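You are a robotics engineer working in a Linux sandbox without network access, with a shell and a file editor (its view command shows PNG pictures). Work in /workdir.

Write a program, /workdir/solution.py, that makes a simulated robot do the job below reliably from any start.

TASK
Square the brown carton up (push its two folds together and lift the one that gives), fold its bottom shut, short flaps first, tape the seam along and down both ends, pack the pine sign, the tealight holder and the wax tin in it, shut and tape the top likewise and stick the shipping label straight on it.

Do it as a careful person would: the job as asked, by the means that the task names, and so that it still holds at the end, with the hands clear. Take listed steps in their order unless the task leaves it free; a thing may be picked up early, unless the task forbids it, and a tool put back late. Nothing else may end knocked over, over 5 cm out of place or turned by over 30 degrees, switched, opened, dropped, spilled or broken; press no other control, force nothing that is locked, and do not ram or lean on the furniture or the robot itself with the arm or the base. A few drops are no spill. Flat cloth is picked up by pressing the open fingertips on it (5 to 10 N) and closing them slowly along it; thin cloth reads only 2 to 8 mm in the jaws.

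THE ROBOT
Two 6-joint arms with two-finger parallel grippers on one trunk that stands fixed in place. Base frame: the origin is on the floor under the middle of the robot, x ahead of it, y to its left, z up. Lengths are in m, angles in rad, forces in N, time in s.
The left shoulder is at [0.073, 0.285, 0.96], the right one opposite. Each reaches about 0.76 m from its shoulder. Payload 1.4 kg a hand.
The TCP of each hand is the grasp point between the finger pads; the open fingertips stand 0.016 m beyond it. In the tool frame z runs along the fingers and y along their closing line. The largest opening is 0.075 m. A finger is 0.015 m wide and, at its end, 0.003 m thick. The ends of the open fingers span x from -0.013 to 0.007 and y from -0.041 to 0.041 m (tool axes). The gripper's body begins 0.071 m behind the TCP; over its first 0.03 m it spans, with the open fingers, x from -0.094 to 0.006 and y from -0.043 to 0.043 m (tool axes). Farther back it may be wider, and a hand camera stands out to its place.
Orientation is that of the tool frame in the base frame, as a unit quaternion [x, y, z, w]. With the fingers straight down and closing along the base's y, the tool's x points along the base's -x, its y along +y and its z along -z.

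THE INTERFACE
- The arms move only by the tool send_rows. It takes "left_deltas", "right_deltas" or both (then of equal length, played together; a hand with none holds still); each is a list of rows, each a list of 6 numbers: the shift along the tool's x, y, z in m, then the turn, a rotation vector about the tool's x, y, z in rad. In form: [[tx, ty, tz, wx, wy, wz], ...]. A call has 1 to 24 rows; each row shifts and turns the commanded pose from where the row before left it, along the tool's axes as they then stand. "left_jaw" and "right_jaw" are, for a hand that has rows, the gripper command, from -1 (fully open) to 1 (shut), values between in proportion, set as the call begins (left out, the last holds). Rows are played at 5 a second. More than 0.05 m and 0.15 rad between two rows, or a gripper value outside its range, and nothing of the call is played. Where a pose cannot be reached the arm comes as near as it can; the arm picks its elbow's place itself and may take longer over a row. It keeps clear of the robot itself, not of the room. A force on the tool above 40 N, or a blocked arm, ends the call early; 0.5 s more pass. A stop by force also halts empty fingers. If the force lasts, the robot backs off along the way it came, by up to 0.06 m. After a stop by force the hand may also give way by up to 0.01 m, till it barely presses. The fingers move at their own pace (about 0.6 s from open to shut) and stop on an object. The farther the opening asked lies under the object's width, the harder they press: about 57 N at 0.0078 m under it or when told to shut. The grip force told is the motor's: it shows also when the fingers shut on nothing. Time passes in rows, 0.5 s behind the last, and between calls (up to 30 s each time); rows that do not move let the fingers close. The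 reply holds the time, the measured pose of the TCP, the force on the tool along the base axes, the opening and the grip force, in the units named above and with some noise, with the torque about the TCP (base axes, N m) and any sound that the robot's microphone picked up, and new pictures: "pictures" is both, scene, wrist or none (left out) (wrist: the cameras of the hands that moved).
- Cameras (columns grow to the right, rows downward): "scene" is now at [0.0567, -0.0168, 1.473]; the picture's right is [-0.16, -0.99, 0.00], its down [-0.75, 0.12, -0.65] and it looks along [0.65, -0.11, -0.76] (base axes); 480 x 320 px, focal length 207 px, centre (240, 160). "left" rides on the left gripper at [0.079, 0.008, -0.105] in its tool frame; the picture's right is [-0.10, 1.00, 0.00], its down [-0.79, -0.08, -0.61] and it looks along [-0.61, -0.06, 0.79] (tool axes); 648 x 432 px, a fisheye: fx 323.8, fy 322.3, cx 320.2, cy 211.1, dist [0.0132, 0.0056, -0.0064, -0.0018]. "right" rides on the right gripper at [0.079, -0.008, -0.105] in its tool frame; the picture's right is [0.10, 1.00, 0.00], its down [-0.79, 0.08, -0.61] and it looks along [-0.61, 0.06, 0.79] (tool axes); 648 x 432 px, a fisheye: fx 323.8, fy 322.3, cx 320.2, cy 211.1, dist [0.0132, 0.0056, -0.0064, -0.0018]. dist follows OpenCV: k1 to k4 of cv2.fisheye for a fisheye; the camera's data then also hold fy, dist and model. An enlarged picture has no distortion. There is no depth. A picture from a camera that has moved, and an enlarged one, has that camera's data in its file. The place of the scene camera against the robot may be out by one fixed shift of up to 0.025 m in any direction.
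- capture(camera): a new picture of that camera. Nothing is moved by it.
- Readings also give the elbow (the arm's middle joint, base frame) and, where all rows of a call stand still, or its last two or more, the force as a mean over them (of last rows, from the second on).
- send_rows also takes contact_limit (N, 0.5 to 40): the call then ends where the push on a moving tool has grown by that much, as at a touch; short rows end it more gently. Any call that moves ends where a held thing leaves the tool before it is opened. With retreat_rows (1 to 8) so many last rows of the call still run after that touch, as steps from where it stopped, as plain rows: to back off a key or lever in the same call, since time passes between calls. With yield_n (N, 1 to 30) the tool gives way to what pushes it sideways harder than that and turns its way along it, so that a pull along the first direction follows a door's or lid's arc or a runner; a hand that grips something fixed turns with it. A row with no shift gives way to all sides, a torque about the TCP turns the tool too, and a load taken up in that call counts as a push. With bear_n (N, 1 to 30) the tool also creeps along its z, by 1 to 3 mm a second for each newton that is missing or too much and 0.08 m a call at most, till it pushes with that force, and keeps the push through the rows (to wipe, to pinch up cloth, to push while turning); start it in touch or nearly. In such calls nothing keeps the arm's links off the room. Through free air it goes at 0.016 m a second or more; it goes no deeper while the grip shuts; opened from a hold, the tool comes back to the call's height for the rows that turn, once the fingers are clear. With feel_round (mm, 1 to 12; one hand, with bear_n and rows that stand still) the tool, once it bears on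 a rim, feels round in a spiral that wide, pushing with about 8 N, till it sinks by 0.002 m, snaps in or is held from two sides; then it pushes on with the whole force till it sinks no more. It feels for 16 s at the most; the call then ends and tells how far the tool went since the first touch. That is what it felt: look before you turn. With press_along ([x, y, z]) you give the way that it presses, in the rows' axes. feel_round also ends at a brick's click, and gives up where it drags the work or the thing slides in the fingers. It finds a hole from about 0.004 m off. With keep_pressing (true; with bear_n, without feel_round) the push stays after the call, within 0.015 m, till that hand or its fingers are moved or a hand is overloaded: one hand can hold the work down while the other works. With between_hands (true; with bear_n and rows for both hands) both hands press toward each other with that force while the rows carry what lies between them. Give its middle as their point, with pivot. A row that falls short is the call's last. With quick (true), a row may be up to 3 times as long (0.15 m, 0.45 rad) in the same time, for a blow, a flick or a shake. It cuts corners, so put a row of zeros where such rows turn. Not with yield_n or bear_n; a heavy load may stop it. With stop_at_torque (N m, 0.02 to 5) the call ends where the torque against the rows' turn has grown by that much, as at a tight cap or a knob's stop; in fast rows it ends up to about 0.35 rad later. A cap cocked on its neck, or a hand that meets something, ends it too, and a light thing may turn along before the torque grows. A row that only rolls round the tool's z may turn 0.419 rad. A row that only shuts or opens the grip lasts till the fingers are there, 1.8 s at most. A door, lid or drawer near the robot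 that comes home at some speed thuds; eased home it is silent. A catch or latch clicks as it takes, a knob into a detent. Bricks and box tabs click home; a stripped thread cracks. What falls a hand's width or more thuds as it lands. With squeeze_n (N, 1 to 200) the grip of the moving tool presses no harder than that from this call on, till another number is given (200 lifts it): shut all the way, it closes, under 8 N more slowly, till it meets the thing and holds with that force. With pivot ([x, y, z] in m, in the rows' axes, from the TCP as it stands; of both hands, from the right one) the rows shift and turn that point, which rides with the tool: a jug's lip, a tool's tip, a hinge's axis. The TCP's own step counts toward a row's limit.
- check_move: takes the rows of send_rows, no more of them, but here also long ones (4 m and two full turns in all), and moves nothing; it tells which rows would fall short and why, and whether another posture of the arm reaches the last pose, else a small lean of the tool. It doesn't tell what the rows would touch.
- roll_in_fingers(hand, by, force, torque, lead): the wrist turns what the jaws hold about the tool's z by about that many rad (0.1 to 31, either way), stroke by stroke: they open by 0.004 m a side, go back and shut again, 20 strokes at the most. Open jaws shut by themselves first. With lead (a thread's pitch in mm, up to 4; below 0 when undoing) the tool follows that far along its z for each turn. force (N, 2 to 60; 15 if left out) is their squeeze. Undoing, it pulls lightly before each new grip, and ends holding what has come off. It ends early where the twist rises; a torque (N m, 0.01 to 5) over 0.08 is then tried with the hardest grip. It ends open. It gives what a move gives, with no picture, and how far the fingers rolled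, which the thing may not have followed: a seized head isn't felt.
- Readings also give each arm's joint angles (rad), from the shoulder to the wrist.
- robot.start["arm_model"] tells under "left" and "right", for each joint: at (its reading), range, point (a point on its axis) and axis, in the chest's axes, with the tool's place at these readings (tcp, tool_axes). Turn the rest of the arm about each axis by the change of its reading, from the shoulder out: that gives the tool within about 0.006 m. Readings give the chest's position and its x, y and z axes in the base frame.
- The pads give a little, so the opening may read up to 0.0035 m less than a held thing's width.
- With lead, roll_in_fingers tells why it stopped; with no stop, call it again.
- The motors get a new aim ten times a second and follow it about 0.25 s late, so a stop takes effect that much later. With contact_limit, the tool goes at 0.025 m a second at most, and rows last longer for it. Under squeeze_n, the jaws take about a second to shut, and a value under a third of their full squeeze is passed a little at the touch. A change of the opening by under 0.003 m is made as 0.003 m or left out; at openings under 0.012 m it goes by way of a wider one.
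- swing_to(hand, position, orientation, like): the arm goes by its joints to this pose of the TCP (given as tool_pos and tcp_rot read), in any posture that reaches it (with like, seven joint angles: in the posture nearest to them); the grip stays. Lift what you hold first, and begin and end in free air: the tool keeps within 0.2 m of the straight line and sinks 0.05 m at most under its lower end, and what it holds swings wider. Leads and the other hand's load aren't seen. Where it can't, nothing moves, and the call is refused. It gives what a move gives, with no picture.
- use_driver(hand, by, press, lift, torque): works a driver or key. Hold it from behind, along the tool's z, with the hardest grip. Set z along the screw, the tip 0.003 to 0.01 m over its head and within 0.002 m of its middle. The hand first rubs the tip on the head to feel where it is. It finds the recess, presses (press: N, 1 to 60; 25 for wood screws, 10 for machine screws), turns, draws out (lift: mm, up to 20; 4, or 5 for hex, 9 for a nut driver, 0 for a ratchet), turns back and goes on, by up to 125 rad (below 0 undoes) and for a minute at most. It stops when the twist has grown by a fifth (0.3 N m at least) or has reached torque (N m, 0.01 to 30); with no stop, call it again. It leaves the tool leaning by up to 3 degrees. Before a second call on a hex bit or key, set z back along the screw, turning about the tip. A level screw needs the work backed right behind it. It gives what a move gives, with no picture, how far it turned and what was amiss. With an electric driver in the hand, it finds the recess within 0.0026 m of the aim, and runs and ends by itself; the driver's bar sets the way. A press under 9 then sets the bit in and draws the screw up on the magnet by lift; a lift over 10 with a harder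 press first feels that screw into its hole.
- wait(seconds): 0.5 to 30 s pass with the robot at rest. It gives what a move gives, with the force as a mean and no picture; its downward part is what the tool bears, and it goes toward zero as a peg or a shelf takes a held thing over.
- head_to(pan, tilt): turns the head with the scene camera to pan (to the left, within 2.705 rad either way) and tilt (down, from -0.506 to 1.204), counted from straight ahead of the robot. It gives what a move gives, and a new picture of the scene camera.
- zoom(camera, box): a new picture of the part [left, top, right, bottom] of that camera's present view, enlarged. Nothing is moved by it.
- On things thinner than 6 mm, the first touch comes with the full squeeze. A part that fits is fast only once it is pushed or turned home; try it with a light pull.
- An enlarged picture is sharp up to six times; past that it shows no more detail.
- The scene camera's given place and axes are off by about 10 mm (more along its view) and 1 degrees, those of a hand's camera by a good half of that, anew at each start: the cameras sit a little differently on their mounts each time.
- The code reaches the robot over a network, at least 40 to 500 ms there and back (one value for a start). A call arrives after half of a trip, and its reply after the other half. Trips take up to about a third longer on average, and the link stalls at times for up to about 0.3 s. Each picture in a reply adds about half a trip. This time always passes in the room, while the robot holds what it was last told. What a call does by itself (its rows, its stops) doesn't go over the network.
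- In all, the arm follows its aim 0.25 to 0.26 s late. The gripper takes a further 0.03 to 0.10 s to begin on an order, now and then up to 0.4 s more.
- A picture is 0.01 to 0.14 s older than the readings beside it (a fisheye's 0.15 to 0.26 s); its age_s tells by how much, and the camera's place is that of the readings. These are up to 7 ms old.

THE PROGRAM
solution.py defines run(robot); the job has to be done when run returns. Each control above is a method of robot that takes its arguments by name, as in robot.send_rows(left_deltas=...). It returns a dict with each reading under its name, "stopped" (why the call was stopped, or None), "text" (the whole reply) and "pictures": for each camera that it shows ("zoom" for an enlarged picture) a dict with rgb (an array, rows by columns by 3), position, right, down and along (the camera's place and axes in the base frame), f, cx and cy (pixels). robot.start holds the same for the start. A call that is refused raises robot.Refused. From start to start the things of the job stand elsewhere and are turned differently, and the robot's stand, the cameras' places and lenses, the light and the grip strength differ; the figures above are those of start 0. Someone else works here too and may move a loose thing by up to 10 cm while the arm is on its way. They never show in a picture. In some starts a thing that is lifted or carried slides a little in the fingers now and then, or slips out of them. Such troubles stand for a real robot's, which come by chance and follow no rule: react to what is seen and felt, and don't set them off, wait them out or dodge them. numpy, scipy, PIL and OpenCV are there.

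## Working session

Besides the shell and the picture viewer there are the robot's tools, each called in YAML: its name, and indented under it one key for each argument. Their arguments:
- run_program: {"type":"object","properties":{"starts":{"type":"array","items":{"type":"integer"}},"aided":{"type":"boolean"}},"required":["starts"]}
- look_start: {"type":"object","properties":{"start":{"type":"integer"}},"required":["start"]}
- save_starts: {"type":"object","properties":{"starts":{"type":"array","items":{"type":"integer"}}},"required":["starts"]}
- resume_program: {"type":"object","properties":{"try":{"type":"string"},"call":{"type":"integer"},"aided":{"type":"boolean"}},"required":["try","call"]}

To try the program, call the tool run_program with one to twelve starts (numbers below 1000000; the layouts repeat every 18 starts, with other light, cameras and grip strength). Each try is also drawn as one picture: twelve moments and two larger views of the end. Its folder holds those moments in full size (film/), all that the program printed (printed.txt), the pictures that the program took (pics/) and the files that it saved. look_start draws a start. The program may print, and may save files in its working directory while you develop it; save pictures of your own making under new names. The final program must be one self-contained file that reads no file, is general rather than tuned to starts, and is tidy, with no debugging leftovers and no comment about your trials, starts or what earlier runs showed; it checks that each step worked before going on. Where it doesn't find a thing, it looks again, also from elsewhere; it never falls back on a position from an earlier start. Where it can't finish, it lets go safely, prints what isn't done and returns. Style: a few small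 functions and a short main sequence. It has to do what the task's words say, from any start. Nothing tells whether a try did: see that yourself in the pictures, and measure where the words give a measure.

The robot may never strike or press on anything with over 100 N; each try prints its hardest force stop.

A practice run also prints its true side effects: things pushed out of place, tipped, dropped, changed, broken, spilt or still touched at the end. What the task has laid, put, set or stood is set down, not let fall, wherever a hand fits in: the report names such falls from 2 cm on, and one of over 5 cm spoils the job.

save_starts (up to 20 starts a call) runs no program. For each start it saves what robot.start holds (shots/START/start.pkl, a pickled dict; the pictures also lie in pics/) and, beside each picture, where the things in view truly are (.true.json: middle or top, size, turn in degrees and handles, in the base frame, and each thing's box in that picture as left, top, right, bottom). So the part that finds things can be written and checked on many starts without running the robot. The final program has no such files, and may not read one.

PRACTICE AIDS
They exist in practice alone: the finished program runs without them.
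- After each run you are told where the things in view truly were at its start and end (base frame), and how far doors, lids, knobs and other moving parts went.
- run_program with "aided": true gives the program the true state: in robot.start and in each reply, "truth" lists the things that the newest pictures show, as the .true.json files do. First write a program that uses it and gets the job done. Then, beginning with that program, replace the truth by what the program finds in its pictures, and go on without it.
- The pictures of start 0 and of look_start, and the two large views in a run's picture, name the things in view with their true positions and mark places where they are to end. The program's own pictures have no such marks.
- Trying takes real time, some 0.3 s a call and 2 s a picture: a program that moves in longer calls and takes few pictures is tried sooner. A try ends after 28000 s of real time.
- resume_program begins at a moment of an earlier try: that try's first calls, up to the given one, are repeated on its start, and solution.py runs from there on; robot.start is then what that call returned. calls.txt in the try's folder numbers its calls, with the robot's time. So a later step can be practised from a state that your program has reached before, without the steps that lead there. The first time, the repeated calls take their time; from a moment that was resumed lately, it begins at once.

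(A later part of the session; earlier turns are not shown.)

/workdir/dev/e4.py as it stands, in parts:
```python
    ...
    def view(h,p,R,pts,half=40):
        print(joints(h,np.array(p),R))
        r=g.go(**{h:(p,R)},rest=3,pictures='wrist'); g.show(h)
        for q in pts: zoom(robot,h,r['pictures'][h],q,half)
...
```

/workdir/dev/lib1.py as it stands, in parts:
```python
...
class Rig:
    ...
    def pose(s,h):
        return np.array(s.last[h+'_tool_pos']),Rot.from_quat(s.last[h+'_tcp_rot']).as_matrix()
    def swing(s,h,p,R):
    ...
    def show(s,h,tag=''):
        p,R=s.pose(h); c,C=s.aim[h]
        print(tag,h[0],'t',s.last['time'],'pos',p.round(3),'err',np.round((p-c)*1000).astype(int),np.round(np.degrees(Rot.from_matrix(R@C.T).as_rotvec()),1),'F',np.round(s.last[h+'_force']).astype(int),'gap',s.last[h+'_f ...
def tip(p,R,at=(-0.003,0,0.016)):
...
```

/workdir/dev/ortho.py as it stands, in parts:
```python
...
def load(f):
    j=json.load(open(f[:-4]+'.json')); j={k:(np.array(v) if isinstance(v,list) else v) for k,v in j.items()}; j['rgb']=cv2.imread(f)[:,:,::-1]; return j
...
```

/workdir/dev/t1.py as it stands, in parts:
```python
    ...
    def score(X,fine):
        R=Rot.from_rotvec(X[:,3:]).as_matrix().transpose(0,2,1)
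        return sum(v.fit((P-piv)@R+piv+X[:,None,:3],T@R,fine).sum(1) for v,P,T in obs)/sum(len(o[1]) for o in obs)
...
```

View /workdir/start0/pics/000_scene.png

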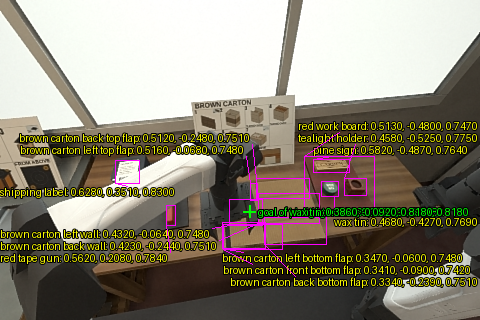

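```bash
cd /workdir; python3 - <<'E'
import pickle,cv2,numpy as np,glob
ims=[]
for r in ['runs/064_start0','runs/064_start14']:
    D=pickle.load(open(r+'/data.pkl','rb'))
    ims.append(np.hstack([cv2.resize(d['pic']['rgb'],(600,400)) for d in D[:2]]))
    ims.append(np.hstack([cv2.resize(d['pic']['rgb'],(600,400)) for d in D[2:4]]))
    print([d['pic']['rgb'].shape for d in D[:5]],[d['pic']['f'] for d in D[:5]])
cv2.imwrite('pics/a.png',np.vstack(ims)[...,::-1])
for t in D[0]['truth']: print(t)
E
cat runs/057_start1/solution.py | tail -32
```

```text
[(320, 480, 3), (320, 480, 3), (320, 480, 3), (320, 480, 3), (320, 480, 3)] [206.7, 506.3, 624.1, 719.1, 735.1]
[(320, 480, 3), (320, 480, 3), (320, 480, 3), (320, 480, 3), (320, 480, 3)] [192.4, 507.4, 621.9, 715.9, 691.8]
{'name': 'pine sign', 'centre': [0.267, -0.421, 0.764], 'size': [0.14, 0.05, 0.019], 'yaw': 57.0, 'tilt': 0, 'foot_top_z': [0.755, 0.774]}
{'name': 'brown carton inside', 'top': [0.285, -0.005, 0.818], 'size': [0.198, 0.138], 'yaw': -90.0}
{'name': 'tealight holder', 'centre': [0.394, -0.45, 0.775], 'size': [0.052, 0.052, 0.04], 'yaw': 51.0, 'tilt': 0, 'foot_top_z': [0.755, 0.795]}
{'name': 'wax tin', 'centre': [0.337, -0.53, 0.769], 'size': [0.056, 0.056, 0.028], 'yaw': 55.0, 'tilt': 0, 'foot_top_z': [0.755, 0.783]}
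{'name': 'shipping label', 'centre': [0.405, 0.357, 0.83], 'size': [0.076, 0.114, 0.0], 'yaw': -90.0, 'tilt': 0, 'foot_top_z': [0.829, 0.831]}
{'name': 'red work board', 'centre': [0.324, -0.462, 0.747], 'size': [0.2, 0.26, 0.015], 'yaw': 55.0, 'tilt': 0, 'foot_top_z': [0.74, 0.755]}
{'name': 'label feeder', 'centre': [0.431, 0.357, 0.792], 'size': [0.12, 0.118, 0.075], 'yaw': -90.0, 'tilt': 0, 'foot_top_z': [0.755, 0.83]}
{'name': 'black work board', 'centre': [0.34, 0.285, 0.747], 'size': [0.28, 0.33, 0.015], 'yaw': -90.0, 'tilt': 0, 'foot_top_z': [0.74, 0.755]}
{'name': 'red tape gun', 'centre': [0.333, 0.217, 0.784], 'size': [0.307, 0.125, 0.058], 'yaw': 0.0, 'tilt': 0, 'foot_top_z': [0.755, 0.813], 'handles': [[0.24, 0.2, 0.784]]}
{'name': 'brown carton right bottom flap', 'centre': [0.245, -0.185, 0.744], 'handles': [[0.215, -0.161, 0.744]], 'moves': 'turns', 'axis': [0.0, 1.0, -0.03], 'pivot': [0.283, -0.185, 0.744], 'now': -0.0, 'shut_open': [90.0, 0.0]}
{'name': 'brown carton back bottom flap', 'centre': [0.241, -0.155, 0.751], 'handles': [[0.211, -0.189, 0.751]], 'moves': 'turns', 'axis': [0.0, -1.0, 0.0], 'pivot': [0.279, -0.155, 0.751], 'now': 0.0, 'shut_open': [90.0, 0.0]}
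{'name': 'brown carton back wall', 'centre': [0.33, -0.155, 0.751], 'moves': 'turns', 'axis': [-1.0, 0.0, 0.0], 'pivot': [0.33, -0.26, 0.749], 'now': 178.0, 'shut_open': [90.0, 0.0]}
{'name': 'scrap tray', 'centre': [0.358, 0.81, 0.752], 'size': [0.13, 0.16, 0.025], 'yaw': -90.0, 'tilt': 0, 'foot_top_z': [0.74, 0.765]}
        if see.th['brown carton front bottom flap']['now']<t-30: raise SystemExit
    g.go(right=pinch(55,F=-2*UP),step=0.01,rest=1); see.carton('far 55')
    g.go(right=pinch(40),step=0.01); g.go(right=pinch(35),jaw=-0.2,rest=2); g.go(right=pinch(30,0.06),step=0.015,rest=1); see.carton('let go')
    Q=lambda th,F=0,**k: at('right',th,F,ds=-0.04,psi=80,**k)
    g.go(right=[Q(25,out=0.02,r=0.085),Q(25,out=0.012)],jaw=1,step=0.015)
    for t,F in ((45,2),(60,3),(75,4),(90,8)):
        g.go(right=Q(t,F),step=0.008,rest=1); see.carton(t); g.show('right'); g.trim('right',along('right',t))
    if see.th['brown carton back bottom flap']['now']<80: raise SystemExit
def run(robot):
    g=Rig(robot); see=Truth(robot)
    grip=[np.array([-0.207, 0.0361, -0.0012]),Rot.from_matrix([[0.9703, 0.0142, 0.2416], [0.0174, -0.9998, -0.0108], [0.2414, 0.0147, -0.9703]]).as_matrix()]
    g.at['left']=grip[1].T@(-grip[0]); g.load['left']=(4.5,grip[1].T@(np.array([-0.125,0.045,0])-grip[0]))
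    g.swing('left',*g.pose('left'))
    o,Y,a=see.standing('start'); T=Y[:,1]; top=o+0.053*UP
    def U(ds,dz,gam,F=(0,0)):
        G=upright(T,gam); return top+ds*T+dz*UP+G@grip[0],G@grip[1],F[0]*T+F[1]*UP
    def look(tag):
        p,R=g.pose('left'); ro=p+R@g.at['left']-top
        th=see.look(None,top+0.06*T+0.02*UP,50); K=carton_fit(th)
        print(tag,'roller s %.3f z %.3f f %.3f'%(ro@T,ro[2],ro@Y[:,0]),'F',np.round(g.last['left_force']),'carton',K[0].round(3),[n for n in th if 'carton' not in n])
    g.go(left=U(0.03,0.05,25),rest=2); g.trim('left'); g.go(left=U(0.0,0.025,25),step=0.01,rest=2); g.trim('left')
    g.go(left=[U(0,0.008,25),U(0,0.012,25,(0,-6))],step=0.005,rest=1)
    g.go(left=U(0.09,0.012,50,(2,-5)),step=0.01,rest=1); look('edge'); g.trim('left',T,Y[:,0])
    g.go(left=[U(0.108+0.012*np.sin(a),0.012*np.cos(a),50+a*8,(2*np.cos(a),-4*np.cos(a)-2*np.sin(a))) for a in (0.0,0.5,1.0,1.57)],step=0.005,rest=1); look('round')
    g.go(left=U(0.12,-0.015,63,(0,-2)),step=0.006,rest=1); look('wall')
    g.go(left=U(0.12,-0.03,63,(-3,-2)),step=0.006,rest=1); look('wall'); g.trim('left',UP,Y[:,0])
    g.go(left=U(0.12,-0.055,63,(-3,-2)),step=0.006,rest=1); look('wall')
    for gam in (52,42,32,22):
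        g.go(left=U(0.12,-0.055,gam,(-3,0)),step=0.012,rest=1); look(gam)
    g.go(left=U(0.16,-0.03,25),step=0.008,rest=1); look('away')
    g.go(left=U(0.2,0.05,15),step=0.015,rest=1,pictures='wrist'); look('away')
    robot.capture(camera='scene')
```

View /workdir/pics/a.png

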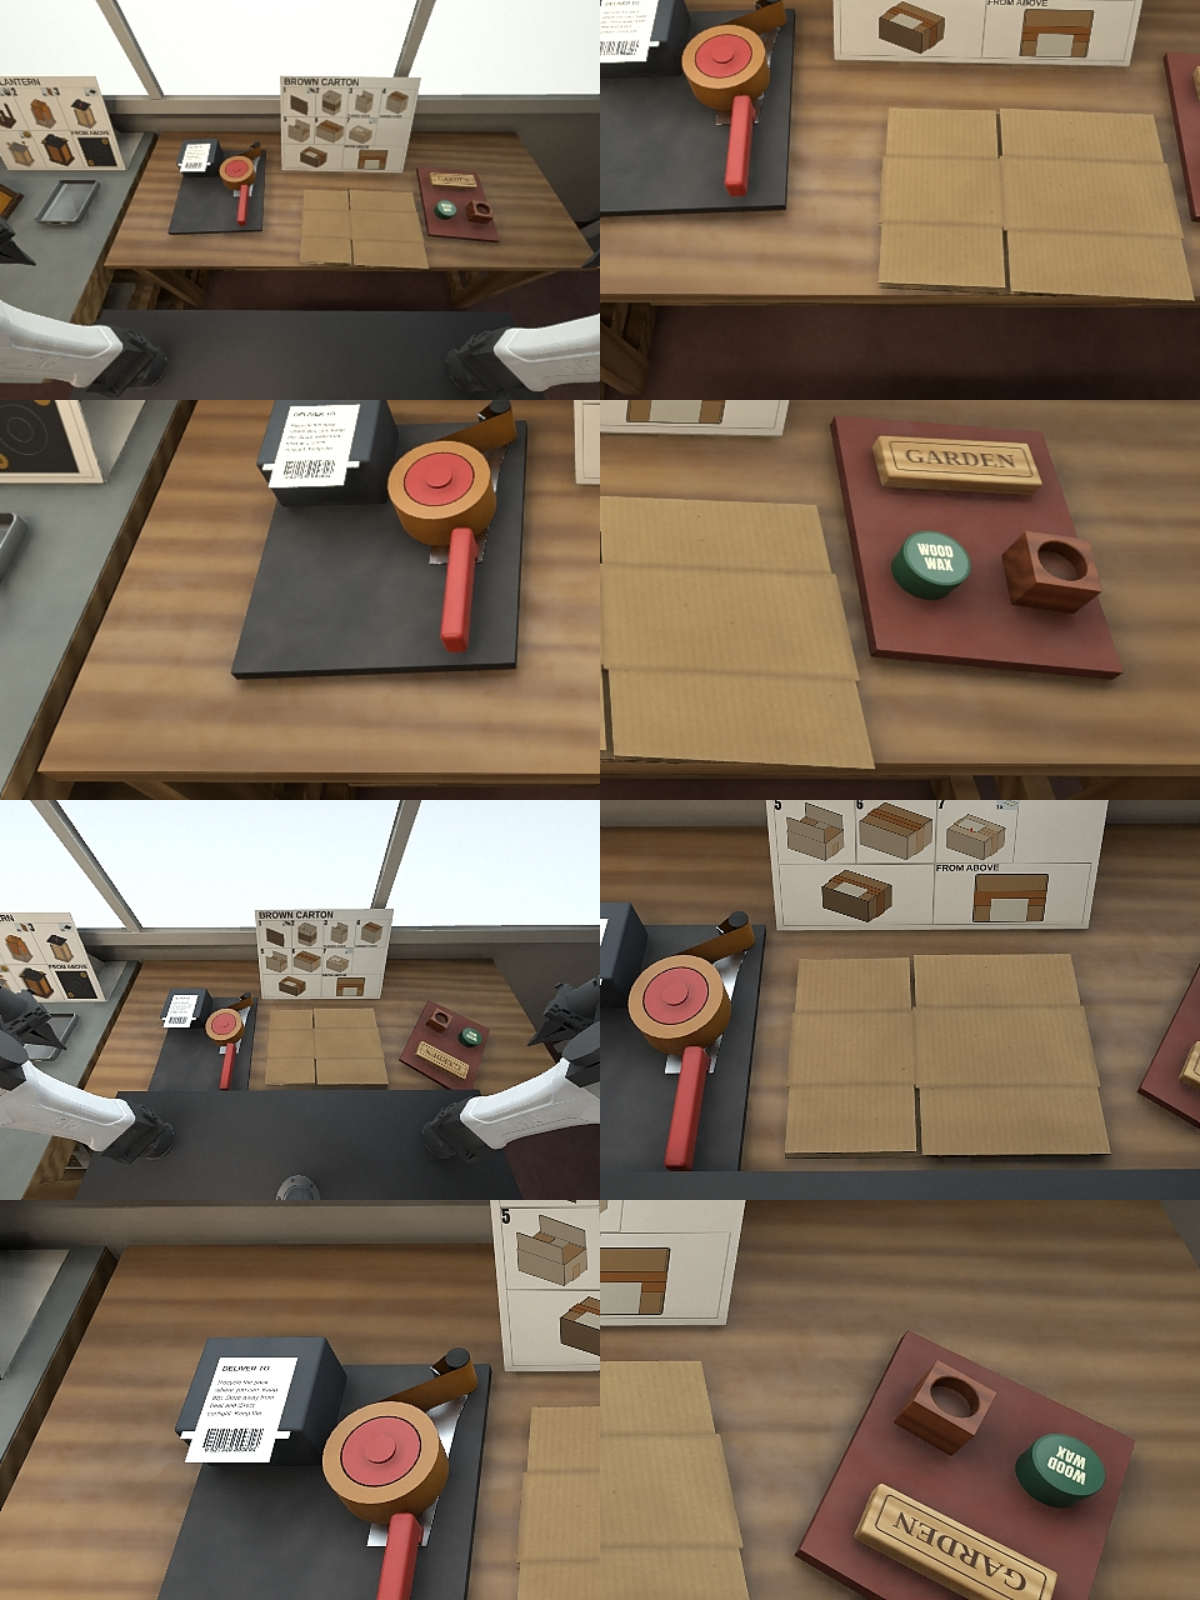

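```bash
cd /workdir; cat dev/s3.py; python3 - <<'E'
import json,glob,numpy as np
for s in range(18):
    th={}
    for f in glob.glob(f'shots/{s}/pics/*.true.json')+glob.glob(f'shots/{s}/*.true.json'):
        d=json.load(open(f)); d=d if isinstance(d,list) else d.get('things',d)
        for t in d: th[t['name']]=t
    g=lambda n: (th[n].get('centre',th[n].get('top'))[:2],th[n]['yaw']) if n in th else None
    print(s,'in',g('brown carton inside'),'gun',g('red tape gun'),'red',g('red work board'),[ (n[:8],g(n)) for n in th if 'leaflet' in n or 'instruc' in n])
E
```

```text
exec(open('/workdir/dev/col.py').read())
import itertools,sys
def gunpath(c,T,beta):
    out=[]
    for ds,dz,gam in ((-0.14,-0.055,8),(-0.12,-0.02,10),(-0.11,0.012,20),(-0.05,0.012,35),(0.1,0.012,50),(0.12,-0.02,60),(0.12,-0.055,60)):
        G=upright(T,gam); ro=c+ds*T+dz*UP; p,R=gun_tcp(ro,G,beta,True,0.205); B,m=arm_balls('left',p,R,0.022)
        out.append((B,gun_balls(ro,G),m))
    return out
def holder(c,Y,sh,az,lean,roll):
    d=np.cos(np.radians(az))*(-Y[:,1])+np.sin(np.radians(az))*Y[:,0]
    z=-np.sin(np.radians(lean))*d-np.cos(np.radians(lean))*UP
    R=frame(z,-UP)@rot(UP,roll); p,R=tip(c+sh*Y[:,1]+0.055*Y[:,0],R)
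    return arm_balls('right',p,R)
for xc,foot in ((0.335,0.45),(0.365,0.48),(0.40,0.55),(0.44,0.62)):
  print('xc',xc)
  for Tdeg in (45,60,70,80):
   for beta in (60,75):
    Y=rot(UP,Tdeg-90); T=Y[:,1]
    paths={H:gunpath(np.array([xc,0,H]),T,beta) for H in (0.845,0.92)}
    ml=min(m for P in paths.values() for _,_,m in P); pl=min(min(plate(B),plate(G),leaflet(B,foot),leaflet(G,foot),selfgap(B)) for P in paths.values() for B,G,_ in P)
    s='  T %d b %d left m %.2f clr %.3f'%(Tdeg,beta,ml,pl)
    for sh in (-0.085,-0.04):
      best=(-1,)
      for az,lean,roll in itertools.product((0,20,40,60,80),(25,35,45,55,65),(0,90,-90,180)):
        v=1
        for H,P in paths.items():
            Bh,m=holder(np.array([xc,0,H]),Y,sh,az,lean,roll)
            v=min(v,m/5,leaflet(Bh,foot),plate(Bh))
            if v<best[0]: break
            v=min(v,gapof(Bh,np.vstack([np.vstack([B,G]) for B,G,_ in P])))
        if v>best[0]: best=(v,az,lean,roll)
      s+=' | sh %.3f %.3f az%d lean%d roll%d'%(sh,*best)
    print(s)
0 in ([0.386, -0.092], -93.0) gun ([0.562, 0.208], 3.0) red ([0.513, -0.48], -96.0) []
1 in ([0.385, 0.045], -90.0) gun ([0.434, 0.267], 0.0) red None []
2 in ([0.382, -0.127], -82.0) gun ([0.485, 0.205], -1.0) red ([0.458, -0.497], 92.0) []
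3 in ([0.348, 0.069], -96.0) gun ([0.491, 0.358], -3.0) red ([0.463, -0.359], -70.0) [('carton l', ([0.689, 0.014], -91.0))]
4 in ([0.453, -0.12], -94.0) gun ([0.504, 0.207], -5.0) red ([0.477, -0.548], -35.0) []
5 in ([0.402, 0.066], -104.0) gun ([0.51, 0.3], 5.0) red ([0.446, -0.396], 82.0) []
6 in ([0.466, 0.028], -107.0) gun ([0.582, 0.309], 3.0) red ([0.5, -0.454], -170.0) []
7 in ([0.409, -0.025], -86.0) gun ([0.484, 0.197], -3.0) red ([0.504, -0.496], 173.0) []
8 in ([0.312, 0.089], -88.0) gun ([0.409, 0.334], 0.0) red ([0.483, -0.373], 30.0) []
9 in ([0.332, -0.01], -88.0) gun ([0.496, 0.252], 1.0) red ([0.428, -0.423], 14.0) [('carton l', ([0.68, -0.112], -88.0))]
10 in ([0.357, 0.189], -96.0) gun ([0.414, 0.412], -3.0) red None [('carton l', ([0.643, 0.098], -90.0))]
11 in ([0.356, 0.029], -97.0) gun ([0.479, 0.281], 4.0) red ([0.418, -0.336], -96.0) []
12 in ([0.381, -0.048], -86.0) gun ([0.468, 0.264], -10.0) red ([0.504, -0.483], 82.0) []
13 in ([0.408, 0.0], -80.0) gun ([0.553, 0.245], -2.0) red None []
14 in ([0.285, -0.005], -90.0) gun ([0.333, 0.217], 0.0) red ([0.324, -0.462], 55.0) []
15 in ([0.26, -0.012], -92.0) gun ([0.351, 0.2], 1.0) red None []
16 in ([0.244, 0.075], -77.0) gun ([0.382, 0.302], 5.0) red None [('carton l', ([0.578, -0.021], -90.0))]
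17 in ([0.297, 0.006], -79.0) gun ([0.39, 0.226], -1.0) red ([0.424, -0.442], -93.0) [('carton l', ([0.636, -0.088], -88.0))]
```

```bash
cd /workdir; time python3 dev/s3.py
```

```text
xc 0.335
  T 45 b 60 left m 0.29 clr -0.026 | sh -0.085 0.049 az60 lean65 roll180 | sh -0.040 0.039 az60 lean55 roll180
  T 45 b 75 left m 0.41 clr -0.026 | sh -0.085 0.049 az60 lean65 roll180 | sh -0.040 0.039 az60 lean55 roll180
  T 60 b 60 left m 0.38 clr 0.024 | sh -0.085 0.036 az40 lean65 roll180 | sh -0.040 0.038 az40 lean55 roll180
  T 60 b 75 left m 0.50 clr 0.024 | sh -0.085 0.036 az40 lean65 roll180 | sh -0.040 0.038 az40 lean55 roll180
  T 70 b 60 left m 0.45 clr 0.057 | sh -0.085 0.022 az40 lean45 roll180 | sh -0.040 0.019 az40 lean65 roll0
  T 70 b 75 left m 0.33 clr 0.031 | sh -0.085 0.022 az40 lean45 roll180 | sh -0.040 0.019 az40 lean65 roll0
  T 80 b 60 left m 0.34 clr 0.067 | sh -0.085 0.009 az20 lean55 roll180 | sh -0.040 0.009 az20 lean65 roll180
  T 80 b 75 left m 0.12 clr 0.039 | sh -0.085 0.009 az20 lean55 roll180 | sh -0.040 0.009 az20 lean65 roll180
xc 0.365
  T 45 b 60 left m 0.29 clr -0.026 | sh -0.085 0.049 az60 lean65 roll180 | sh -0.040 0.039 az60 lean55 roll180
  T 45 b 75 left m 0.42 clr -0.026 | sh -0.085 0.049 az60 lean65 roll180 | sh -0.040 0.039 az60 lean55 roll180
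  T 60 b 60 left m 0.39 clr 0.024 | sh -0.085 0.036 az40 lean65 roll180 | sh -0.040 0.037 az40 lean55 roll180
  T 60 b 75 left m 0.55 clr 0.024 | sh -0.085 0.036 az40 lean65 roll180 | sh -0.040 0.037 az40 lean55 roll180
  T 70 b 60 left m 0.48 clr 0.057 | sh -0.085 0.022 az40 lean45 roll180 | sh -0.040 0.018 az40 lean65 roll0
  T 70 b 75 left m 0.37 clr 0.045 | sh -0.085 0.022 az40 lean45 roll180 | sh -0.040 0.018 az40 lean65 roll0
  T 80 b 60 left m 0.44 clr 0.080 | sh -0.085 0.009 az20 lean55 roll180 | sh -0.040 0.009 az20 lean65 roll180
  T 80 b 75 left m 0.21 clr 0.059 | sh -0.085 0.009 az20 lean55 roll180 | sh -0.040 0.009 az20 lean65 roll180
xc 0.4
  T 45 b 60 left m 0.16 clr 0.007 | sh -0.085 0.056 az60 lean65 roll90 | sh -0.040 0.056 az60 lean65 roll180
  T 45 b 75 left m 0.43 clr 0.007 | sh -0.085 0.056 az60 lean65 roll90 | sh -0.040 0.056 az60 lean65 roll180
  T 60 b 60 left m 0.41 clr 0.055 | sh -0.085 0.036 az40 lean65 roll180 | sh -0.040 0.045 az40 lean65 roll180
  T 60 b 75 left m 0.59 clr 0.055 | sh -0.085 0.036 az40 lean65 roll180 | sh -0.040 0.045 az40 lean65 roll180
  T 70 b 60 left m 0.50 clr 0.089 | sh -0.085 0.035 az40 lean55 roll180 | sh -0.040 0.032 az40 lean55 roll180
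  T 70 b 75 left m 0.43 clr 0.071 | sh -0.085 0.035 az40 lean55 roll180 | sh -0.040 0.032 az40 lean55 roll180
  T 80 b 60 left m 0.47 clr 0.102 | sh -0.085 0.009 az20 lean55 roll180 | sh -0.040 0.010 az20 lean65 roll180
  T 80 b 75 left m 0.27 clr 0.088 | sh -0.085 0.009 az20 lean55 roll180 | sh -0.040 0.010 az20 lean65 roll180
xc 0.44
  T 45 b 60 left m -0.20 clr 0.036 | sh -0.085 0.050 az60 lean55 roll90 | sh -0.040 0.056 az60 lean65 roll180
  T 45 b 75 left m 0.44 clr 0.036 | sh -0.085 0.050 az60 lean55 roll90 | sh -0.040 0.056 az60 lean65 roll180
  T 60 b 60 left m 0.42 clr 0.083 | sh -0.085 0.036 az40 lean65 roll180 | sh -0.040 0.045 az40 lean65 roll180
  T 60 b 75 left m 0.61 clr 0.083 | sh -0.085 0.036 az40 lean65 roll180 | sh -0.040 0.045 az40 lean65 roll180
  T 70 b 60 left m 0.53 clr 0.116 | sh -0.085 0.022 az40 lean45 roll180 | sh -0.040 0.021 az40 lean45 roll180
  T 70 b 75 left m 0.51 clr 0.106 | sh -0.085 0.022 az40 lean45 roll180 | sh -0.040 0.021 az40 lean45 roll180
  T 80 b 60 left m 0.35 clr 0.133 | sh -0.085 0.009 az20 lean55 roll180 | sh -0.040 0.010 az20 lean65 roll180
  T 80 b 75 left m 0.34 clr 0.122 | sh -0.085 0.009 az20 lean55 roll180 | sh -0.040 0.010 az20 lean65 roll180
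real	0m5.633s
user	0m5.183s
sys	0m0.463s
```

```bash
mkdir -p /workdir/src; cd /workdir; cat > src/a_geometry.py <<'E'
"""Square up a flat carton, close and tape its bottom, pack it, close and tape its top, and label it."""
import itertools
from collections import namedtuple

import cv2
import numpy as np
from scipy.optimize import least_squares
from scipy.spatial.transform import Rotation as Rot

# ---------------------------------------------------------------- geometry

AHEAD, LEFT, UP = np.eye(3)
ZERO = np.zeros(3)
SIDE = {'left': 1.0, 'right': -1.0}
OTHER = {'left': 'right', 'right': 'left'}
TABLE = 0.74
BOARD = TABLE + 0.015
TIP = np.array([-0.003, 0.0, 0.016])


class Trouble(Exception):
    """A step did not go as planned."""


def expect(holds, what):
    if not holds:
        raise Trouble(what)


def norm(v):
    return np.linalg.norm(v, axis=-1)


def unit(v):
    return np.asarray(v, float) / norm(v)[..., None]


def cos(degrees):
    return np.cos(np.radians(degrees))


def sin(degrees):
    return np.sin(np.radians(degrees))


def wrap(degrees, period=360):
    return (degrees + period / 2) % period - period / 2


def turn(axis, degrees):
    return Rot.from_rotvec(unit(axis) * np.radians(degrees)).as_matrix()


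def yawed(degrees):
    c, s = cos(degrees), sin(degrees)
    return np.array([[c, -s, 0], [s, c, 0], [0, 0, 1]])


def yaw_of(v):
    return np.degrees(np.arctan2(v[1], v[0]))


def frame(z, x):
    """Axes with the given z, and with x as near to the given x as can be."""
    z = unit(z)
    x = unit(x - z * (x @ z))
    return np.column_stack([x, np.cross(z, x), z])


def on_table(point):
    return np.array([point[0], point[1], TABLE])


class Pose(namedtuple('Pose', 'point axes force at', defaults=(ZERO, TIP))):
    """Where the work point `at` (tool axes) is to be, how the tool is turned, and with what force it pushes."""

    @property
    def tcp(self):
        return self.point - self.axes @ self.at

    def moved(self, by):
        return self._replace(point=self.point + by)

    def back(self, by):
        return self.moved(-by * self.axes[:, 2])

    def pushing(self, force):
        return self._replace(force=force)


class Block(namedtuple('Block', 'middle axes half')):
    """A thing's bounding box."""

    def gap(self, points):
        out = np.abs((points - self.middle) @ self.axes) - self.half
        return norm(np.maximum(out, 0)) + np.minimum(out.max(-1), 0)


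E
cat > src/b_arms.py <<'E'
# ---------------------------------------------------------------- the arms

LOW = np.array([-2.5, -1.536, 0.3, -1.536, -1.536, -2.059])
HIGH = np.array([2.5, 2.059, 3.054, 1.536, 1.536, 2.059])
DRAG = np.array([0.005, 0.016, 0.019, 0.02, 0.018, 0.013])
STIFFNESS = np.array([80.0, 80, 80, 10, 10, 10])
PLATE = Block(np.array([-0.05, 0, 0.875]), np.eye(3), np.array([0.2, 0.42, 0.018]))
PALM = [(x, y, -0.085, 0.016) for x in (-0.08, -0.044, -0.008) for y in (-0.035, 0, 0.035)]
PALM += [(0.085, 0, -0.112, 0.022), (0.04, 0, -0.12, 0.01), (-0.044, 0, -0.11, 0.03), (-0.044, 0, -0.166, 0.03)]
FINGER = np.array([(-0.044, 0.034, -0.068, 0.014), (-0.032, 0.021, -0.046, 0.014), (-0.018, 0.008, -0.022, 0.011)])


def shoulder(hand):
    return np.array([0.06, 0.3 * SIDE[hand], 0.96])


def chain(hand, q):
    """The tool's place and axes, and points along the arm, for joint angles q."""
    yaw, lift, elbow, pitch, side, roll = np.moveaxis(q, -1, 0)[..., None]
    out = np.cos(yaw) * AHEAD + np.sin(yaw) * LEFT

    def ray(angle):
        return np.cos(angle) * out + np.sin(angle) * UP

    fore = np.pi / 2 - lift - elbow
    points = [shoulder(hand) + 0.02 * out]
    for length, angle in ((0.264, fore + elbow), (0.06, fore + np.pi / 2), (0.245, fore), (0.074, fore - pitch)):
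        points.append(points[-1] + length * ray(angle))
    z = np.cos(side) * ray(fore - pitch) + np.sin(side) * np.cross(UP, out)
    under = ray(fore - pitch - np.pi / 2)
    x = np.cos(roll) * under + np.sin(roll) * np.cross(z, under)
    return points[-1] + 0.044 * x + 0.1662 * z, np.stack([x, np.cross(z, x), z], -1), points


def solve(hand, tcp, axes):
    """Joint angles for a pose, and by how much the tightest joint keeps within its range."""
    x, z = axes[..., 0], axes[..., 2]
    w = tcp - 0.1662 * z - 0.044 * x - shoulder(hand)
    out = unit(w * [1, 1, 0])
    side = np.arcsin(np.clip((z * np.cross(UP, out)).sum(-1), -1, 1))
    dip = np.arctan2(-z[..., 2], (z * out).sum(-1))
    r, h = norm(w[..., :2]) - 0.02 - 0.074 * np.cos(dip), w[..., 2] + 0.074 * np.sin(dip)
    a, b, d = 0.264, np.hypot(0.245, 0.06), np.hypot(r, h)
    upper = np.arctan2(h, r) + np.arccos(np.clip((a * a + d * d - b * b) / (2 * a * d), -1, 1))
    fore = np.arctan2(h - a * np.sin(upper), r - a * np.cos(upper)) - np.arctan2(0.06, 0.245)
    under = -np.sin(dip)[..., None] * out - np.cos(dip)[..., None] * UP
    roll = np.arctan2((x * np.cross(z, under)).sum(-1), (x * under).sum(-1))
    q = np.stack([np.arctan2(w[..., 1], w[..., 0]), np.pi / 2 - upper, upper - fore, dip + fore, side, roll], -1)
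    return q, np.minimum(np.minimum(q - LOW, HIGH - q).min(-1), 10 * (a + b - d))


def joints(hand, poses):
    return solve(hand, np.array([p.tcp for p in poses]), np.array([p.axes for p in poses]))


def jacobian(hand, q, at):
    tcp, axes, _ = chain(hand, q + 1e-4 * np.eye(7, 6))
    points = tcp + axes @ at
    return (points[:6] - points[6]) / 1e-4


def balls(hand, q, opening=0.0, held=()):
    """Balls (x, y, z, radius) that fill the arm, the hand and what it holds, all but the fingertips."""
    tcp, axes, (root, elbow, bend, wrist, knuckle) = chain(hand, q)
    fingers = [(FINGER + [0, opening / 2, 0, 0]) * [1, k, 1, 1] for k in (-1, 1)]
    tool = np.vstack([PALM, *fingers, np.reshape(held, (-1, 4))])
    links = [(root, elbow, k, 0.042) for k in (0.4, 0.7, 1)] + [(bend, wrist, k / 6, 0.037) for k in range(7)]
    links += [(wrist, knuckle, 0.6, 0.042)]
    middles = np.concatenate([np.stack([a + k * (b - a) for a, b, k, _ in links], -2),
                              tcp[..., None, :] + tool[:, :3] @ np.swapaxes(axes, -1, -2)], -2)
    radii = np.broadcast_to([link[3] for link in links] + list(tool[:, 3]), middles.shape[:-1])
    return np.concatenate([middles, radii[..., None]], -1)


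def apart(a, b):
    a, b = a[..., :, None, :], b[..., None, :, :]
    return (norm(a[..., :3] - b[..., :3]) - a[..., 3] - b[..., 3]).min((-1, -2))


class Arm:
    """One soft arm. It is led ahead of its joints' friction and bent by the force that is wanted."""

    def __init__(self, name, tcp, axes):
        self.name = name
        self.opening, self.held, self.weight, self.weight_at = 0.075, (), 0.0, ZERO
        self.restart(tcp, axes)

    def restart(self, tcp, axes, sure=False):
        self.command, self.aim, self.sure = (tcp, axes), Pose(tcp + axes @ TIP, axes), sure
        self.lead, self.bias = np.zeros(6), ZERO

    def take(self, held=(), weight=0.0, weight_at=ZERO):
        self.held, self.weight, self.weight_at = held, weight, weight_at

    def balls(self, q):
        return balls(self.name, q, self.opening, self.held)

    def row(self, aim):
        """Step the command toward aim, and give that step as a row."""
        before, q = joints(self.name, [self.aim, aim])[0]
        self.aim, self.lead = aim, np.clip(self.lead + 8 * (q - before), -DRAG, DRAG)
        torque = jacobian(self.name, q, aim.at) @ aim.force + self.weight * jacobian(self.name, q, self.weight_at) @ UP
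        q = solve(self.name, aim.tcp + self.bias, aim.axes)[0] + self.lead + torque / STIFFNESS
        tcp, axes, _ = chain(self.name, np.clip(q, LOW + 0.02, HIGH - 0.02))
        p, R = self.command
        shift, spin = R.T @ (tcp - p), Rot.from_matrix(R.T @ axes).as_rotvec()
        k = 1 / max(1, norm(shift) / 0.049, norm(spin) / 0.148)
        self.command = p + k * R @ shift, R @ Rot.from_rotvec(k * spin).as_matrix()
        return [float(k * v) for v in (*shift, *spin)]


def between(a, b, k):
    start = a.tcp + a.axes @ b.at
    spin = Rot.from_matrix(a.axes.T @ b.axes).as_rotvec()
    return Pose(start + k * (b.point - start), a.axes @ Rot.from_rotvec(k * spin).as_matrix(),
                a.force + k * (b.force - a.force), b.at)


def row_count(a, b, step):
    shift = norm(a.tcp + a.axes @ b.at - b.point) / step
    spin = Rot.from_matrix(a.axes.T @ b.axes).magnitude() / min(0.13, 0.06 + 3 * step)
    return int(np.ceil(max(1, shift, spin, norm(b.force - a.force) / 2.5) - 1e-6))


class Arms:
    """Both arms, the newest readings, and the things that the arms have to keep clear of."""

    def __init__(self, robot):
        self.robot, self.reply, self.things = robot, robot.start, {}
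        self.arm = {hand: Arm(hand, *self.reading(hand)) for hand in SIDE}
        self.chance = np.random.default_rng(0)

    def reading(self, hand):
        return np.array(self.reply[hand + '_tool_pos']), Rot.from_quat(self.reply[hand + '_tcp_rot']).as_matrix()

    def aim(self, hand):
        return self.arm[hand].aim

    def where(self, hand, at=None):
        tcp, axes = self.reading(hand)
        return tcp + axes @ (self.aim(hand).at if at is None else at)

    def lag(self, hand):
        return self.aim(hand).point - self.where(hand)

    def gap(self, hand):
        return self.reply[hand + '_finger_gap']

    def body(self, hand):
        return self.arm[hand].balls(solve(hand, *self.reading(hand))[0])

    def move(self, step=0.03, rest=0, opening=None, **ways):
        """Lead each named hand through its pose or list of poses; two hands keep in step."""
        ways = {h: [self.aim(h)] + ([w] if isinstance(w, Pose) else list(w)) for h, w in ways.items()}
        rows = {hand: [] for hand in ways}
        for i in range(1, min(map(len, ways.values()))):
            count = max(row_count(w[i - 1], w[i], step) for w in ways.values())
            for hand, w in ways.items():
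                rows[hand] += [self.arm[hand].row(between(w[i - 1], w[i], (k + 1) / count)) for k in range(count)]
        jaws = {} if opening is None else opening if isinstance(opening, dict) else dict.fromkeys(ways, opening)
        for hand, width in jaws.items():
            self.arm[hand].opening = width
        rows = {hand + '_deltas': r + [[0.0] * 6] * rest for hand, r in rows.items()}
        jaws = {hand + '_jaw': 1 - width / 0.0375 for hand, width in jaws.items()}
        for i in range(0, max(map(len, rows.values())), 24):
            self.reply = self.robot.send_rows(**{key: r[i:i + 24] for key, r in rows.items()}, **jaws)
            if self.reply['stopped']:
                for hand in ways:
                    self.arm[hand].restart(*self.reading(hand))
                raise Trouble('the arm was stopped: ' + self.reply['stopped'])

    def grip(self, **openings):
        self.move(rest=4, opening=openings, **{hand: self.aim(hand) for hand in openings})

    def trim(self, hand, *directions):
        """Make up for what the hand lags behind its aim, in all directions or in the given ones."""
        lag, arm = self.lag(hand), self.arm[hand]
        arm.bias = np.clip(arm.bias + 0.8 * (sum(d * (d @ lag) for d in directions) if directions else lag), -0.03, 0.03)

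    def clearance(self, body, ignore=()):
        middles, radii = body[..., :3], body[..., 3]
        gaps = [thing.gap(middles) for name, thing in self.things.items() if name not in ignore]
        gaps = np.min([middles[..., 2] - TABLE, PLATE.gap(middles), *gaps], 0) - radii
        return np.minimum(gaps.min(-1), apart(body[..., :2, :], body[..., 11:, :]))

    def room(self, ignore=(), opening=0.0, **ways):
        """How much room (m) the arms have in the tightest of these poses; a joint near its end counts as tight."""
        rooms, bodies = [], []
        for hand, poses in ways.items():
            q, margin = joints(hand, poses)
            width = opening.get(hand, 0.0) if isinstance(opening, dict) else opening
            bodies.append(balls(hand, q, width, self.arm[hand].held))
            rooms += [margin.min() / 6, self.clearance(bodies[-1], ignore).min()]
        return min(rooms + [apart(*bodies).min() + 0.01] if len(bodies) == 2 else rooms)

    def route(self, hand, goal, other, ignore):
        """Joint angles along a smooth way to goal that keeps clear of the things and of the other arm's way."""
        arm, t = self.arm[hand], np.linspace(0, 1, len(other))[:, None]
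        a, b = np.clip(joints(hand, [arm.aim, goal])[0], LOW, HIGH)

        def way(bends):
            return np.clip(a + t * (b - a) + 3 * t * (1 - t) * ((1 - t) * bends[:, :1] + t * bends[:, 1:]), LOW, HIGH)

        def shortfall(bends):
            body = arm.balls(way(bends))
            gaps = np.minimum(self.clearance(body, ignore), apart(body[..., 5::2, :], other[..., 5::2, :]) - 0.015)
            need = np.minimum(gaps[0, 0] + 0.15 * t.T, gaps[0, -1] + 0.15 * (1 - t.T))
            return np.maximum(np.minimum(need, 0.03) - gaps, 0).max(1)

        best = np.zeros((1, 2, 6))
        for spread in (0.35, 0.35, 0.25, 0.15, 0.1):
            if shortfall(best)[0] < 0.002:
                break
            tries = np.concatenate([best, best + spread * self.chance.normal(size=(100, 2, 6))])
            best = tries[None, np.argmin(100 * shortfall(tries) + 0.2 * norm(tries).sum(1))]
        return way(best)[0]

    def travel(self, opening=None, ignore=(), **goals):
        """Bring hands through free air to their goals, and settle them there."""
        for hand in goals:
            if not self.arm[hand].sure:
                self.resume(hand)
        bodies, ways = {hand: np.repeat(self.body(hand)[None], 17, 0) for hand in SIDE}, {}
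        for hand, goal in goals.items():
            ways[hand] = self.route(hand, goal, bodies[OTHER[hand]], ignore)
            bodies[hand] = self.arm[hand].balls(ways[hand])
            self.arm[hand].bias = ZERO
        stride = max(np.abs(np.diff(q, axis=0)).max() for q in ways.values())
        every = max(k for k in (1, 2, 4) if k == 1 or k * stride < 0.12)
        for hand, q in ways.items():
            tcp, axes, _ = chain(hand, q[every:-1:every])
            ways[hand] = [Pose(p, R, ZERO, ZERO) for p, R in zip(tcp, axes)] + [goals[hand]]
        self.move(step=0.045, rest=1, opening=opening, **ways)
        for hand in goals:
            self.trim(hand)

    def resume(self, hand):
        """Tell the arm its pose anew, as the command is not known after a stop."""
        tcp, axes, _ = chain(hand, np.clip(solve(hand, *self.reading(hand))[0], LOW + 0.02, HIGH - 0.02))
        self.reply = self.robot.swing_to(hand=hand, position=tcp.tolist(), orientation=Rot.from_matrix(axes).as_quat().tolist())
        self.arm[hand].restart(tcp, axes, sure=True)

    def withdraw(self, *hands, by=0.04):
        """Ease off, and draw the fingers back and up out of the work."""
        aims = {hand: self.aim(hand).pushing(ZERO) for hand in hands}
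        self.move(step=0.015, **{hand: [aim, aim.back(by).moved(0.4 * by * UP)] for hand, aim in aims.items()})

    def park(self, *hands):
        """Take hands up and aside, out of the head's view."""
        self.travel(**{h: Pose(np.array([0.22, 0.5 * SIDE[h], 0.985]), down(50 * SIDE[h])) for h in hands or SIDE})


def down(yaw=0.0):
    """Fingers straight down, the hand's camera on the side that is nearest at yaw 0."""
    return yawed(yaw) @ np.diag([-1.0, 1, -1])


def in_step(*moments):
    return {hand: [moment[hand] for moment in moments] for hand in moments[0]}


def best(score, *choices):
    """The combination of choices that scores highest; of equals, the first."""
    return max(itertools.product(*choices), key=lambda c: score(*c))


E
python3 - <<'E'
exec(open('/workdir/src/a_geometry.py').read()+open('/workdir/src/b_arms.py').read())
ns={}; exec(open('/workdir/dev/lib0.py').read()+open('/workdir/dev/lib1.py').read(),ns)
rng=np.random.default_rng(1); q=rng.uniform(LOW,HIGH,(5,6))*0.5+[0,0.3,0.6,0,0,0]
p,R,_=chain('left',q)
for i in range(5):
    p1,R1=ns['tool_pose']('left',q[i]); print(np.abs(p1-p[i]).max(),np.abs(R1-R[i]).max(),np.abs(solve('left',p[i],R[i])[0]-q[i]).max(),np.abs(jacobian('left',q[i],TIP).T-ns['jacobian']('left',q[i],TIP)).max())
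print(balls('left',q).shape,balls('left',q[0]).shape)
E
```

```text
2.220446049250313e-16 2.220446049250313e-16 2.220446049250313e-16 4.076600168545497e-12
1.1102230246251565e-16 1.1102230246251565e-16 3.3306690738754696e-16 2.671529664155514e-12
1.1102230246251565e-16 1.1102230246251565e-16 6.661338147750939e-16 1.8214596497756474e-12
2.220446049250313e-16 2.220446049250313e-16 1.1102230246251565e-16 2.5500435096859064e-12
2.220446049250313e-16 2.220446049250313e-16 6.661338147750939e-16 2.480654570646834e-12
(5, 30, 4) (30, 4)
```

```bash
cd /workdir; python3 - <<'E'
import pickle,cv2,numpy as np,glob
ims=[]
for r in ['runs/064_start0','runs/064_start14','runs/064_start3']:
    D=pickle.load(open(r+'/data.pkl','rb'))
    row=[d['pic']['rgb'] for d in D if d['tag'] in (('left',2),('right',2),('right',4))]
    ims.append(np.hstack((row+[row[0]*0]*3)[:3]))
cv2.imwrite('pics/a.png',np.vstack(ims)[...,::-1])
E
```

```text
(no output)
```

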